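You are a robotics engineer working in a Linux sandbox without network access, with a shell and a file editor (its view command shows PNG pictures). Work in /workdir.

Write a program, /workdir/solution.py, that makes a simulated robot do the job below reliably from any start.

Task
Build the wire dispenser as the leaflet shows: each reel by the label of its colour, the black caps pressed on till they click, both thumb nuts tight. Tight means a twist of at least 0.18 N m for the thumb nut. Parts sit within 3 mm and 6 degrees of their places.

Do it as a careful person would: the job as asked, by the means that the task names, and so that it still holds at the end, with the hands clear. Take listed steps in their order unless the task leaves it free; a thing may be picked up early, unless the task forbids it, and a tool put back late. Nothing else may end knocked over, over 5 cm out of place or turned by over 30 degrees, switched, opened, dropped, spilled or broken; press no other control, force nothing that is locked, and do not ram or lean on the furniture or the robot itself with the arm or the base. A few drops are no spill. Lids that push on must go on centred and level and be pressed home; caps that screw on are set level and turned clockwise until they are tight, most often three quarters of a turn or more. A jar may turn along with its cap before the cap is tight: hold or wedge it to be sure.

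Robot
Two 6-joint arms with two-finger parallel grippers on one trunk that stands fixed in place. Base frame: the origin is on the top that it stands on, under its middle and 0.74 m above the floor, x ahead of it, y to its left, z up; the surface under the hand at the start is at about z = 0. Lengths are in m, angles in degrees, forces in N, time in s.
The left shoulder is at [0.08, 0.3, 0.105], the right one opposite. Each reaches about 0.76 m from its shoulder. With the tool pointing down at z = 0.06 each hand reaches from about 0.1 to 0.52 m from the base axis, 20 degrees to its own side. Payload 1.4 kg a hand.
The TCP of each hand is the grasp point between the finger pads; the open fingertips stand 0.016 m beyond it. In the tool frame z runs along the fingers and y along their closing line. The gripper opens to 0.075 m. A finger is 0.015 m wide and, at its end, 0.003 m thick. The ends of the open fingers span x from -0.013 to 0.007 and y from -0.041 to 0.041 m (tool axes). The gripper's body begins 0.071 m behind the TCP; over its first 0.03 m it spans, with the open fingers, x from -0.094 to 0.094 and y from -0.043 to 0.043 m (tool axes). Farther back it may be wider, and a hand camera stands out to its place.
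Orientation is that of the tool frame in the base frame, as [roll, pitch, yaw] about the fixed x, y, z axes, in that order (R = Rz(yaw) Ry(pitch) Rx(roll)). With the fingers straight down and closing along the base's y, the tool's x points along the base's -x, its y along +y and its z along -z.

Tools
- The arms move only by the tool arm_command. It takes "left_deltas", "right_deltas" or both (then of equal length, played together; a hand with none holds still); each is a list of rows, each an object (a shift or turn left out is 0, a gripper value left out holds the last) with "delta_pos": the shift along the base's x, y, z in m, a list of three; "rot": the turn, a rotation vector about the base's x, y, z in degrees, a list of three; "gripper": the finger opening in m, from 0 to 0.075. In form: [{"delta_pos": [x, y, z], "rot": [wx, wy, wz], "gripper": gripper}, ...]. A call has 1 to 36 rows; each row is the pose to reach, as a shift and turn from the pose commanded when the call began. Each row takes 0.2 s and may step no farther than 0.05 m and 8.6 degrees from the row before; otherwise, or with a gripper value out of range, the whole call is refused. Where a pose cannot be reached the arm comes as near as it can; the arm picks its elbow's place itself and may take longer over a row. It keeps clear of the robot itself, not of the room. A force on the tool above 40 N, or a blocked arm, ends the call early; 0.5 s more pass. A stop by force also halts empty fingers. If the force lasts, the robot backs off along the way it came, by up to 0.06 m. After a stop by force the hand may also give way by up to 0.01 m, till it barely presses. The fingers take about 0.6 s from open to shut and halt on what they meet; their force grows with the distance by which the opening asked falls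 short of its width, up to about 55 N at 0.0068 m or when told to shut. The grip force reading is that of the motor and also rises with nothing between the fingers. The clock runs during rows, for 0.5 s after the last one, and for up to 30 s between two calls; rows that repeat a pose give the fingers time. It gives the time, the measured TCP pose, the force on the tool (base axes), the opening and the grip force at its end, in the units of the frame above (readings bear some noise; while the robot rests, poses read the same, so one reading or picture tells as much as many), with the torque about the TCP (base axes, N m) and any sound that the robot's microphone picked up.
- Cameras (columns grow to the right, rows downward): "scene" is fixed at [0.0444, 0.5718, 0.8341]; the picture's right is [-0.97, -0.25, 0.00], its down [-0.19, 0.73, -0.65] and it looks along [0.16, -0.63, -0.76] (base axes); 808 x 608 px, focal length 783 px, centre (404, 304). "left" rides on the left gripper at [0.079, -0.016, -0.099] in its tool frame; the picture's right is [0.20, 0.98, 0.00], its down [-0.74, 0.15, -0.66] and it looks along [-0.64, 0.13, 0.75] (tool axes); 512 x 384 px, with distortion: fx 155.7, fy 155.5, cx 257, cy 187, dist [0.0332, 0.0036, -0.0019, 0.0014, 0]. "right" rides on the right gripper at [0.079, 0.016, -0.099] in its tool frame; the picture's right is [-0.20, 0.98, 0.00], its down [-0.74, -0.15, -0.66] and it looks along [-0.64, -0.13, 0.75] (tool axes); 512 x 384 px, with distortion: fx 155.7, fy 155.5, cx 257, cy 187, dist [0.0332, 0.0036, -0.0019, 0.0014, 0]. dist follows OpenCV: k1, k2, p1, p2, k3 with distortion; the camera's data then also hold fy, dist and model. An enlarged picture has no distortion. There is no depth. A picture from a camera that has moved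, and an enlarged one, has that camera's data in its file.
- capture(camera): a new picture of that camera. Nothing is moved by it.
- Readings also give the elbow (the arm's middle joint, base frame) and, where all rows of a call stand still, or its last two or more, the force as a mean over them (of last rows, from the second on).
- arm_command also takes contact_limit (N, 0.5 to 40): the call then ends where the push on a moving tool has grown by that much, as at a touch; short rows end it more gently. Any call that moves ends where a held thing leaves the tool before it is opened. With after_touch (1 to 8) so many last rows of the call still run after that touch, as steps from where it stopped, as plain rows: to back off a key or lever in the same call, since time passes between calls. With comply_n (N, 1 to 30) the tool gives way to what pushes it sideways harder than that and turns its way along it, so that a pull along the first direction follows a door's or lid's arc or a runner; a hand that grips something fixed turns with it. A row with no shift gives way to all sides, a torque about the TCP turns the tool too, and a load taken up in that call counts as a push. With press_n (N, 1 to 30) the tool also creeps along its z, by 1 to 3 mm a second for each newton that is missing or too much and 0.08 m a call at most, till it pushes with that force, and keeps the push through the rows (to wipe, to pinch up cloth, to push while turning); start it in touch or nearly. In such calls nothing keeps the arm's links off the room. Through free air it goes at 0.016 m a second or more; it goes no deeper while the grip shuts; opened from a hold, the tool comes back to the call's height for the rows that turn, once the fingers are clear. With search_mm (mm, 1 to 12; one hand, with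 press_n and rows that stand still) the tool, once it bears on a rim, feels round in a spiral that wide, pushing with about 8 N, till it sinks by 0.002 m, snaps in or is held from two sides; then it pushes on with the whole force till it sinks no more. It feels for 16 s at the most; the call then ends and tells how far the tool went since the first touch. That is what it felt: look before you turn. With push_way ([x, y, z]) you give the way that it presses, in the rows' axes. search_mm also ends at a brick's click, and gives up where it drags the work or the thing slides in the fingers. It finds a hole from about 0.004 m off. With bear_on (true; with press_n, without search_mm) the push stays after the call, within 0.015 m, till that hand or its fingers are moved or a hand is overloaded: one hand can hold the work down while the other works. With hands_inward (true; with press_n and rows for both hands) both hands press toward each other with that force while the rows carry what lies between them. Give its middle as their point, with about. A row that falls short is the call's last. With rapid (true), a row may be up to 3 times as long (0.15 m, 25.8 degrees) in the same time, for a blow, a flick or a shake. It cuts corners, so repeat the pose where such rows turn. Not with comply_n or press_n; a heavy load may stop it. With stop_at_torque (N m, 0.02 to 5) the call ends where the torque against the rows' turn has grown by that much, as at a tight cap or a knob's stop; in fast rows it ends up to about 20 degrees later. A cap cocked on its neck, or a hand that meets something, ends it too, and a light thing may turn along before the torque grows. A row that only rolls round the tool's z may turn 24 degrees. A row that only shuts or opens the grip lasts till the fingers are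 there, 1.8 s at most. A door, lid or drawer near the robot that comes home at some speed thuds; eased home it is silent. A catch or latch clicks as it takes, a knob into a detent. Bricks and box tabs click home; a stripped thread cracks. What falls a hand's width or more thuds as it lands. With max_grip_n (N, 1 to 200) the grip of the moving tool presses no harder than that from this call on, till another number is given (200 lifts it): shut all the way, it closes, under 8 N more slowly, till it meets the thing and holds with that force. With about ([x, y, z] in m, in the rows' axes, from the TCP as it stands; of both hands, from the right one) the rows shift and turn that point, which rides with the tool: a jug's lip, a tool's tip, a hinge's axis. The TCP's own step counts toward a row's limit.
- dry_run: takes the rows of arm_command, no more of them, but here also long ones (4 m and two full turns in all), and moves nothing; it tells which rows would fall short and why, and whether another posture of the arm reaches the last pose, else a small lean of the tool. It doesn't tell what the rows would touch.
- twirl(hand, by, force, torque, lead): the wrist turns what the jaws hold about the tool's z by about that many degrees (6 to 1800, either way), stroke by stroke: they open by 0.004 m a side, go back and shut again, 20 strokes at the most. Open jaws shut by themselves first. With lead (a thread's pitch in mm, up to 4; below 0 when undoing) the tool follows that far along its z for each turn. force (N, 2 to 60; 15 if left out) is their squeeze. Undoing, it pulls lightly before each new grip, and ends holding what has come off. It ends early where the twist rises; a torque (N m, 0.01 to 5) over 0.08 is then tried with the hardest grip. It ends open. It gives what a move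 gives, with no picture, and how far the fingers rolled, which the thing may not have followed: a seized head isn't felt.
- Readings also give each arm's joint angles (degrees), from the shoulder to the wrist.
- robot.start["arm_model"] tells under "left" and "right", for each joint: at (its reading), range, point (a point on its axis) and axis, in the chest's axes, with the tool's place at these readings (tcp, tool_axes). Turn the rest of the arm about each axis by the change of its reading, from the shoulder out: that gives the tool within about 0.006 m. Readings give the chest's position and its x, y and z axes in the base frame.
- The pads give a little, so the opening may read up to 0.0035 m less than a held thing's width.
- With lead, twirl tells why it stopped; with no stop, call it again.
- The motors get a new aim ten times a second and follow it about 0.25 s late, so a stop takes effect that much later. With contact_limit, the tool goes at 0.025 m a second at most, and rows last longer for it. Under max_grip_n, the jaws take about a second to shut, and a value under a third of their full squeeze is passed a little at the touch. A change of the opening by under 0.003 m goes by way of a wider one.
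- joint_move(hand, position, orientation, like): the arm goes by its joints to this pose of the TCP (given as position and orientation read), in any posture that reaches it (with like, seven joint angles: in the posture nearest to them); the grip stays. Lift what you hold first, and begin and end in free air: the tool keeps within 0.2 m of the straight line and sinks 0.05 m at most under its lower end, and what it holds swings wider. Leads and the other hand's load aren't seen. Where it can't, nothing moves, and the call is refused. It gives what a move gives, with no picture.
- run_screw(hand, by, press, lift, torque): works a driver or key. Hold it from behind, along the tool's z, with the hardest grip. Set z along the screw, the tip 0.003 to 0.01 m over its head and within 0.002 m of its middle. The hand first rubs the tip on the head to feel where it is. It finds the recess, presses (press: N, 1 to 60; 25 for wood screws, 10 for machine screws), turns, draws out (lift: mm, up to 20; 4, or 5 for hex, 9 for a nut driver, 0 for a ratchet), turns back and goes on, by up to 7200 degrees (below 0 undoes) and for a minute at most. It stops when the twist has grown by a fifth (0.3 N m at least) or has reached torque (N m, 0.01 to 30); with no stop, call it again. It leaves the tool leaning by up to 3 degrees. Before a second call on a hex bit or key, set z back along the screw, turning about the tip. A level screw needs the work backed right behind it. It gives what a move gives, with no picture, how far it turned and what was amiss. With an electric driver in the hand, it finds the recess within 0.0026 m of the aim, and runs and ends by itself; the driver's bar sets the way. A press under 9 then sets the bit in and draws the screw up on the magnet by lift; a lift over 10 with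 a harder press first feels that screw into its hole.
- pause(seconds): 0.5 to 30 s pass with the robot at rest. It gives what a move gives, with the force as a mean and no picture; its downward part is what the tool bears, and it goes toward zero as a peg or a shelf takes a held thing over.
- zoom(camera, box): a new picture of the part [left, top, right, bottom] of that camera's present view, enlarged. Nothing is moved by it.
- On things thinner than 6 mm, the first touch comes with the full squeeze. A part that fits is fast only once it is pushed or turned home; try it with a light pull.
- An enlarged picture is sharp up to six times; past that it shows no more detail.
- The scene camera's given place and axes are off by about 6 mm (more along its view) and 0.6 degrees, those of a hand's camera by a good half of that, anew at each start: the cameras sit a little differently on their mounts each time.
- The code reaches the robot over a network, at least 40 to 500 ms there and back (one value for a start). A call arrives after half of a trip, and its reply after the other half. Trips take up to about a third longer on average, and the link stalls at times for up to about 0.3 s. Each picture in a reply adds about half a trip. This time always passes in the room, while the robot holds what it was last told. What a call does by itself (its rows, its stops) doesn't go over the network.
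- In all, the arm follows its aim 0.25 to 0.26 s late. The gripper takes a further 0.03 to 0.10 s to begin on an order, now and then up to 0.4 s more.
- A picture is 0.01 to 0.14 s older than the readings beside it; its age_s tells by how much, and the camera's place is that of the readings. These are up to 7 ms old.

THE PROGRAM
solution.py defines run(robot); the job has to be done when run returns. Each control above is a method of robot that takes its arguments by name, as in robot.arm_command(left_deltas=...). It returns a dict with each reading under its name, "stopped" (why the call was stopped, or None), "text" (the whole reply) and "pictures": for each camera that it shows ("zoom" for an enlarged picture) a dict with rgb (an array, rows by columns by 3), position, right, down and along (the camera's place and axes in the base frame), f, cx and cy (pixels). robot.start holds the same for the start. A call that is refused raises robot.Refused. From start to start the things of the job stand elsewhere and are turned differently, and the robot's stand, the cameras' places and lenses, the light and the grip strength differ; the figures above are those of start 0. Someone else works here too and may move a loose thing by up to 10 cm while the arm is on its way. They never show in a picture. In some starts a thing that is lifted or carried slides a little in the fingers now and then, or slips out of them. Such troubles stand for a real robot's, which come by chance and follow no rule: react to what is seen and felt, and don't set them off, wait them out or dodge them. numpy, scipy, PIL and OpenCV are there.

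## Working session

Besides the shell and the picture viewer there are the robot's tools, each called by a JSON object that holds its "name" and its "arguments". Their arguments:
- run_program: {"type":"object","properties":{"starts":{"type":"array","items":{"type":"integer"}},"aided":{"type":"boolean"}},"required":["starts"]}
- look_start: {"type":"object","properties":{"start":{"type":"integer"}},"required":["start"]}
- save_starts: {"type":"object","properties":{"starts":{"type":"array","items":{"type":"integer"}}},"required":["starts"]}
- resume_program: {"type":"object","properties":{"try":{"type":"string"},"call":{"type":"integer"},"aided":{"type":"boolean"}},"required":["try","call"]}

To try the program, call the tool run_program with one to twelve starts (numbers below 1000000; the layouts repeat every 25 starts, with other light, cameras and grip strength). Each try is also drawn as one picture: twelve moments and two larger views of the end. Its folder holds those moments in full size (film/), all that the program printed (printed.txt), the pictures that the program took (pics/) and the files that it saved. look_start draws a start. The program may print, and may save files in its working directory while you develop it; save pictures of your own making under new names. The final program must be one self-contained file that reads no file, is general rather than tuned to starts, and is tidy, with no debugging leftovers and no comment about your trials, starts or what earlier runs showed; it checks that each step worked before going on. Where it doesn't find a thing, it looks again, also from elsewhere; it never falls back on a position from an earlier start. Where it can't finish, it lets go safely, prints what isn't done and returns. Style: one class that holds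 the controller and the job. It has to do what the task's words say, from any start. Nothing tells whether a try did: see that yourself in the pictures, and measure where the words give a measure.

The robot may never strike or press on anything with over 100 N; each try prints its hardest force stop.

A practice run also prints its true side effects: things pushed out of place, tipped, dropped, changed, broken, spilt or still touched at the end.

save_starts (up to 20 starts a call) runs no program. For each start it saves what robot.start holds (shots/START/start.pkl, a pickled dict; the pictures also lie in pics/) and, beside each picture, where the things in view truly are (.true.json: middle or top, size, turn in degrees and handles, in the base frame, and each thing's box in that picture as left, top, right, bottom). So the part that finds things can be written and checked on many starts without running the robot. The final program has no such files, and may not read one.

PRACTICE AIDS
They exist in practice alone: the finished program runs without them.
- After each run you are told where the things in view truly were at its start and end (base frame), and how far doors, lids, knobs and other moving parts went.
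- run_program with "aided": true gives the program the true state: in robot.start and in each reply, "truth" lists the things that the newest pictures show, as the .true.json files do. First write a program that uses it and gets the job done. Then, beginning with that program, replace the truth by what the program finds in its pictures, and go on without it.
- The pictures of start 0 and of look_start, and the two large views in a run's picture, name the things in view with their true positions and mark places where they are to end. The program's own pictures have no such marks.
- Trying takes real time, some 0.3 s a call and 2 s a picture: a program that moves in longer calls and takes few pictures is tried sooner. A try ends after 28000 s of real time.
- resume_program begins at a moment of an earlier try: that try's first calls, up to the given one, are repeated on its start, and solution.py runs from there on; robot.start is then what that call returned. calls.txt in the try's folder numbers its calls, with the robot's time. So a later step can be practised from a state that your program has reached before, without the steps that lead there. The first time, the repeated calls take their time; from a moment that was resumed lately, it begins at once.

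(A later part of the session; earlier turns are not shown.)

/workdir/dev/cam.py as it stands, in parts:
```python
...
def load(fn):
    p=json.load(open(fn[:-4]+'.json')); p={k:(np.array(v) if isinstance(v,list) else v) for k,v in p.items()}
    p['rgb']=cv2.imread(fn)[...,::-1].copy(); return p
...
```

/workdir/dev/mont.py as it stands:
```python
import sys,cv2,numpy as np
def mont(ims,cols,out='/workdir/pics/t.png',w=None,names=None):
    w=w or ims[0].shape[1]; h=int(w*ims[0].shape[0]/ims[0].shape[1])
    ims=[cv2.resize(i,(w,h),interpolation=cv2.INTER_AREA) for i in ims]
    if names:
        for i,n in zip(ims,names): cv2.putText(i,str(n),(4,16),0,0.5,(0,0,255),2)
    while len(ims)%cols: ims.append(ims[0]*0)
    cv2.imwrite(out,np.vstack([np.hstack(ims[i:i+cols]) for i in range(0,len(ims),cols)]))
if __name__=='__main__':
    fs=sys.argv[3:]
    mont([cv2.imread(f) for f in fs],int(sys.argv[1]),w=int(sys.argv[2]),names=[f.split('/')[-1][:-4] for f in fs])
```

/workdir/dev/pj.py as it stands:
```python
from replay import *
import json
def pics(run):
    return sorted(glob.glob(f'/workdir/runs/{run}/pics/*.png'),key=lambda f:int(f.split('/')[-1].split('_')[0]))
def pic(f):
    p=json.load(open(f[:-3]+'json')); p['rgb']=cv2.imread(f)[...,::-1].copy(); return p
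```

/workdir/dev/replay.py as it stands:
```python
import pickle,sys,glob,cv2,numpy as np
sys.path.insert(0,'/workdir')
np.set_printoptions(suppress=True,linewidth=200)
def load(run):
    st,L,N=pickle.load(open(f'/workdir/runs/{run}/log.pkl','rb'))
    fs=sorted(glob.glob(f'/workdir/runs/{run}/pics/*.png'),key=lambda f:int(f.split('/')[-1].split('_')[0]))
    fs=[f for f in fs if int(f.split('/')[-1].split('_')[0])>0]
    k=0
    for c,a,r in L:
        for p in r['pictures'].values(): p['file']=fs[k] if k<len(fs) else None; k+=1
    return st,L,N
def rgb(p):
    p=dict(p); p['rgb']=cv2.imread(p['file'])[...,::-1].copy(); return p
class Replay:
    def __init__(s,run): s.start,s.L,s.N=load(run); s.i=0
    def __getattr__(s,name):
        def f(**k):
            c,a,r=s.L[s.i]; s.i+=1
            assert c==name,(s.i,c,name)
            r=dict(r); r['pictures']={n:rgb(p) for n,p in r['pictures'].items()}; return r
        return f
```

View /workdir/pics/slips032.png

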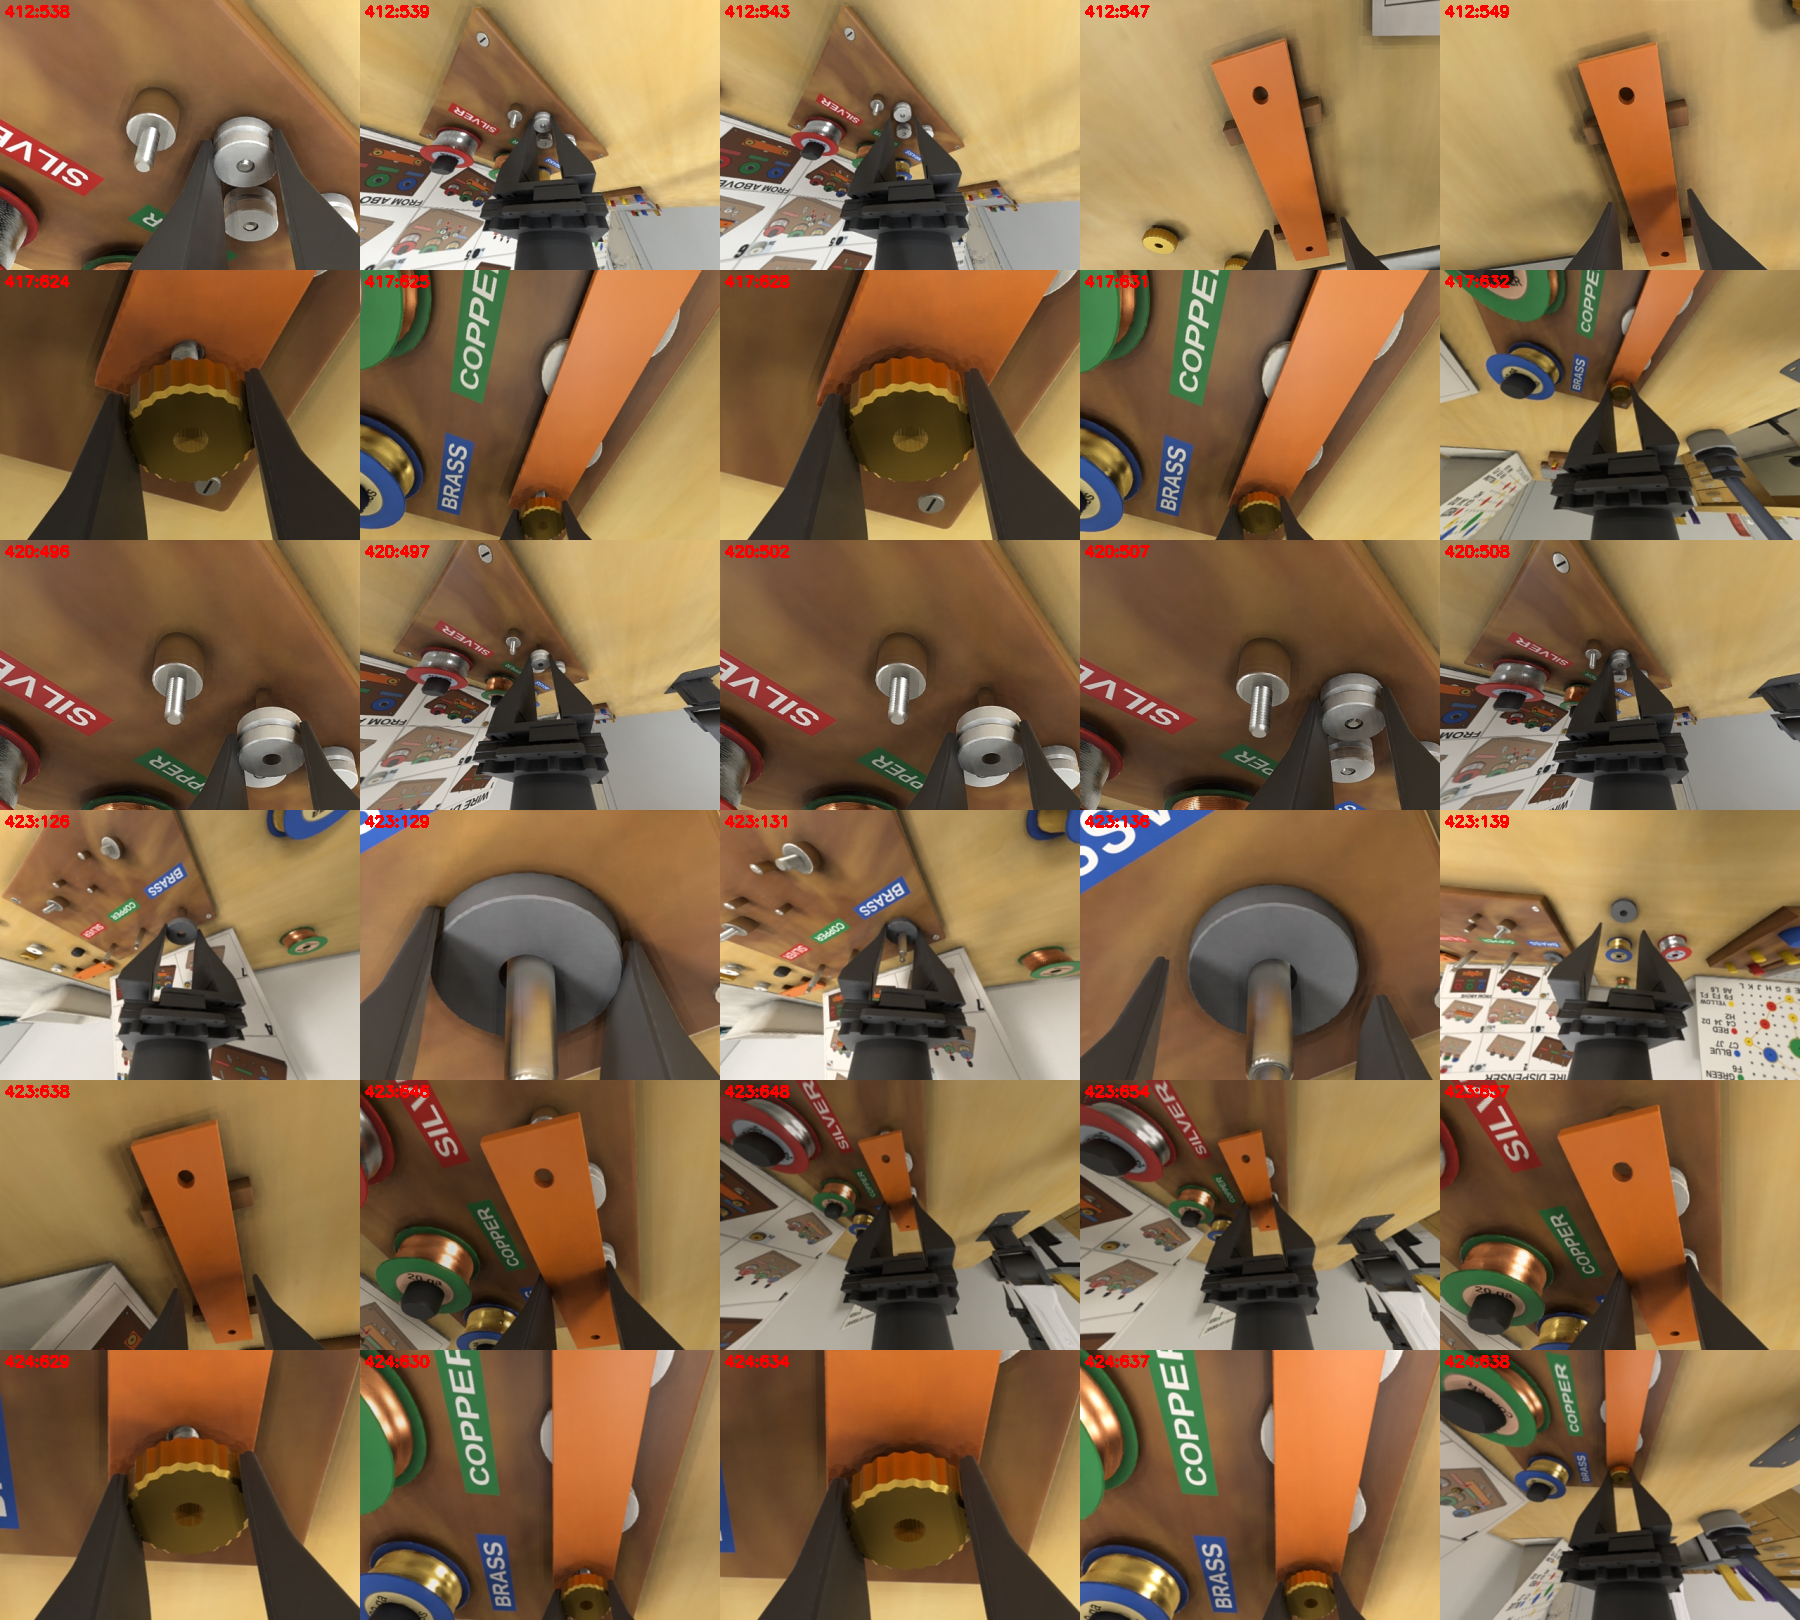

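```bash
cd /workdir/dev; cat > t204.py <<'E'
from pj import *
from mont import mont
ims=[];names=[]
for s in (412,417,420,423,424):
    fs=[f for f in pics(f'032_start{s}') if int(f.split('/')[-1].split('_')[0])>0]
    P=[tuple(json.load(open(f[:-3]+'json'))['position']) if glob.glob(f[:-3]+'json') else None for f in fs]
    scene=[p is None or p[2]>.45 for p in P]
    n=0;first=True
    for i,x in enumerate(scene):
        n=n+1 if x else 0
        if n==15:
            if not first:
                e=i
                while scene[e]: e+=1
                for j in (i-21,i-18,i-15,e,e+1):
                    ims.append(cv2.imread(fs[j])); names.append(f'{s}:'+fs[j].split('/')[-1][:3])
            first=False
print(len(ims))
mont(ims,5,out='/workdir/pics/slips032b.png',w=360,names=names)
E
python3 t204.py
```

```text
30
```

View /workdir/pics/slips032b.png

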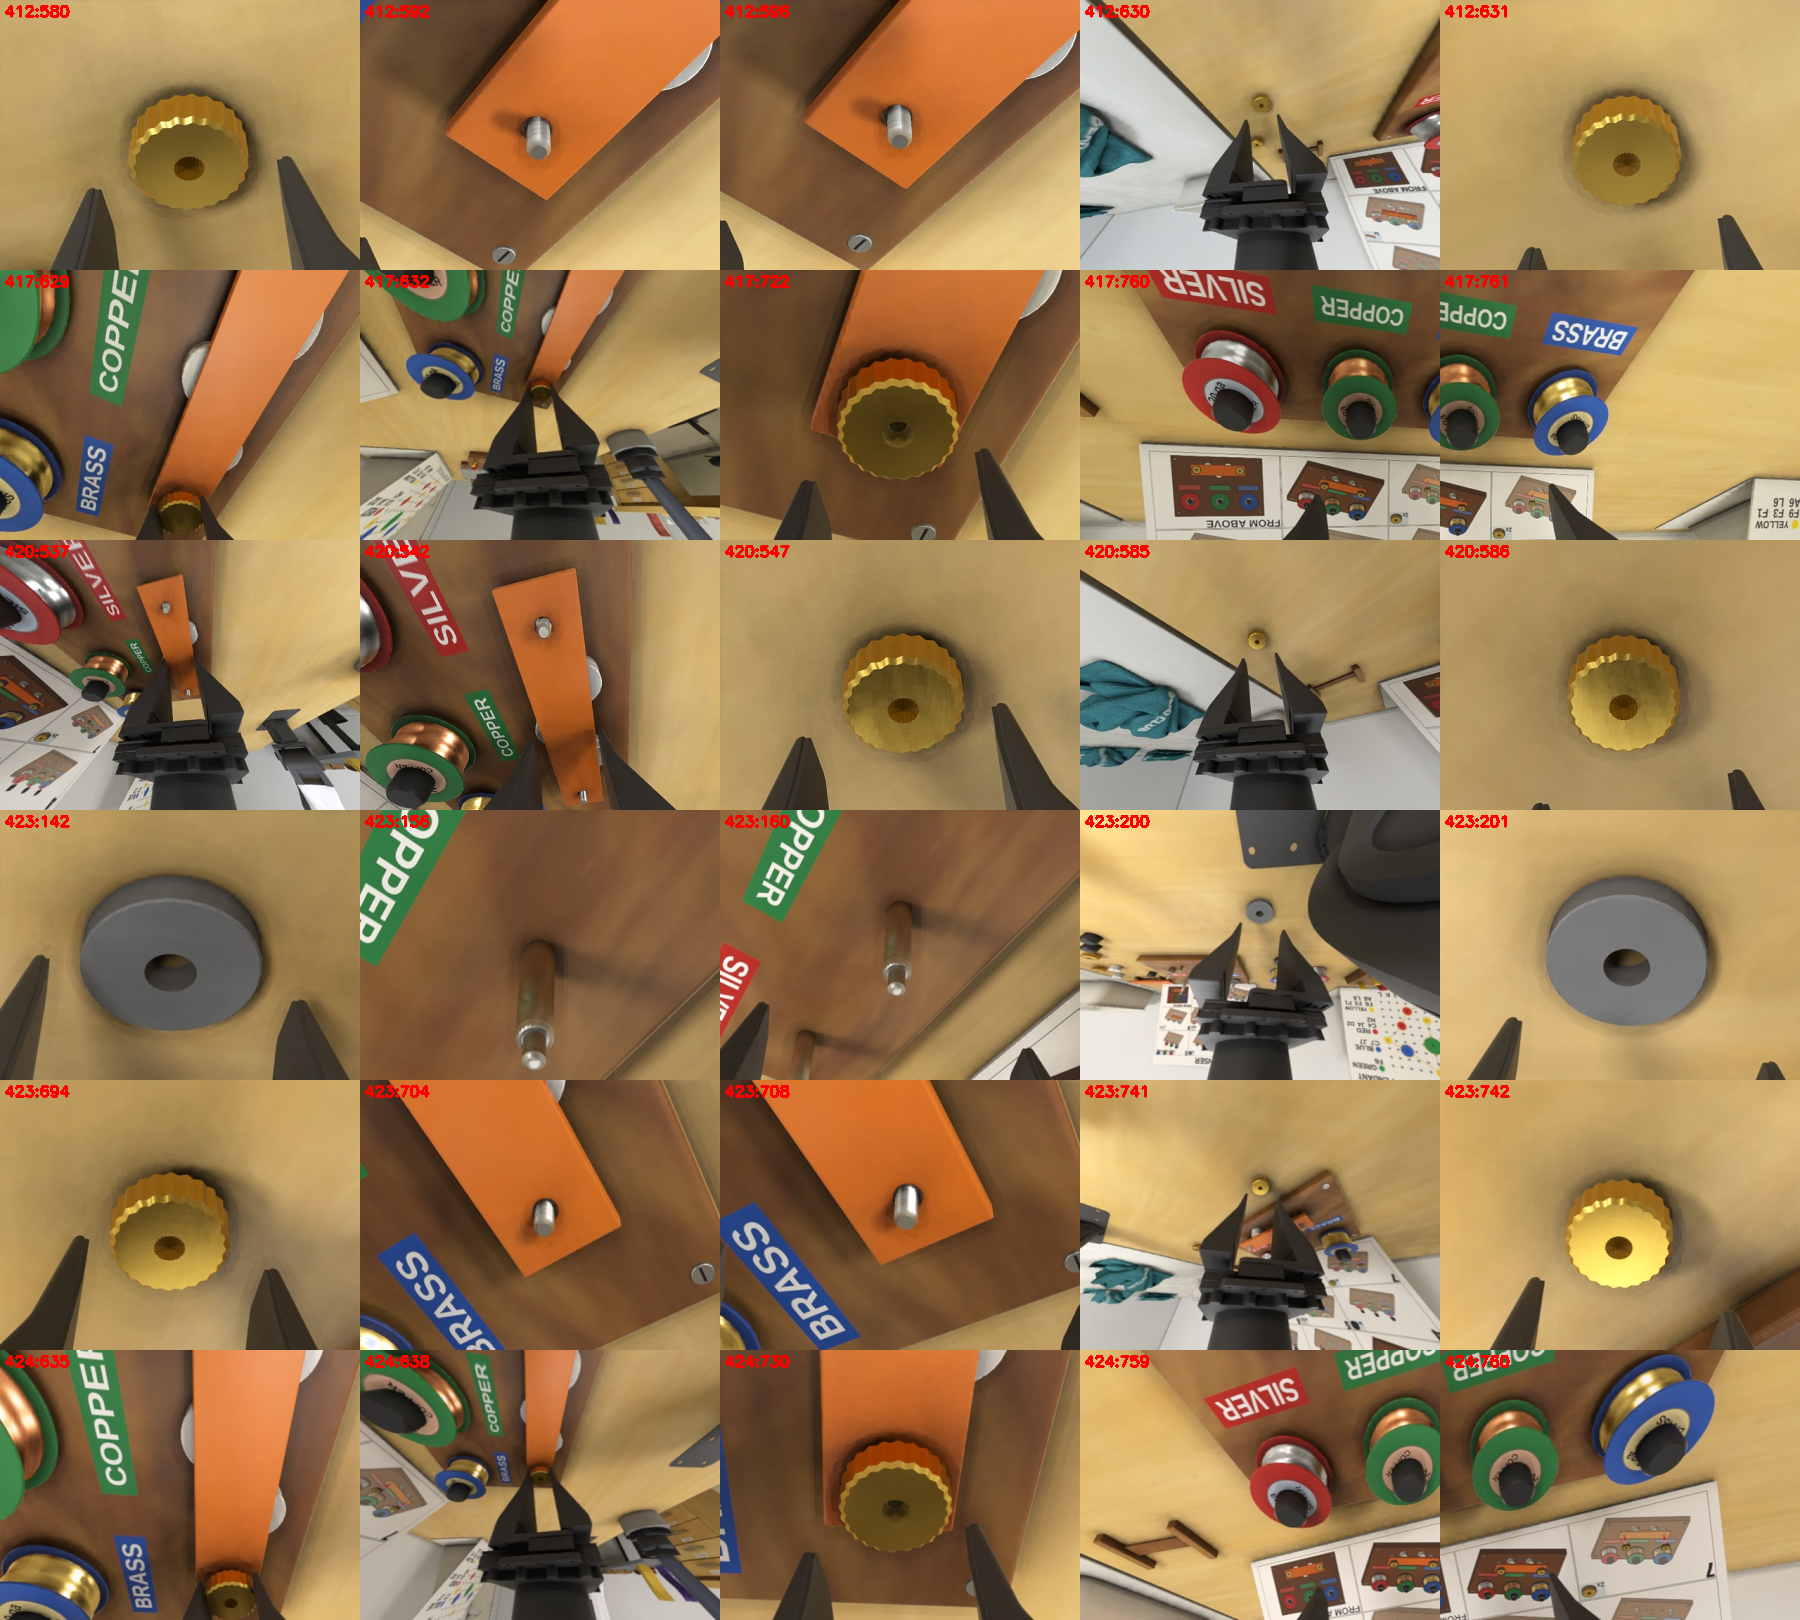

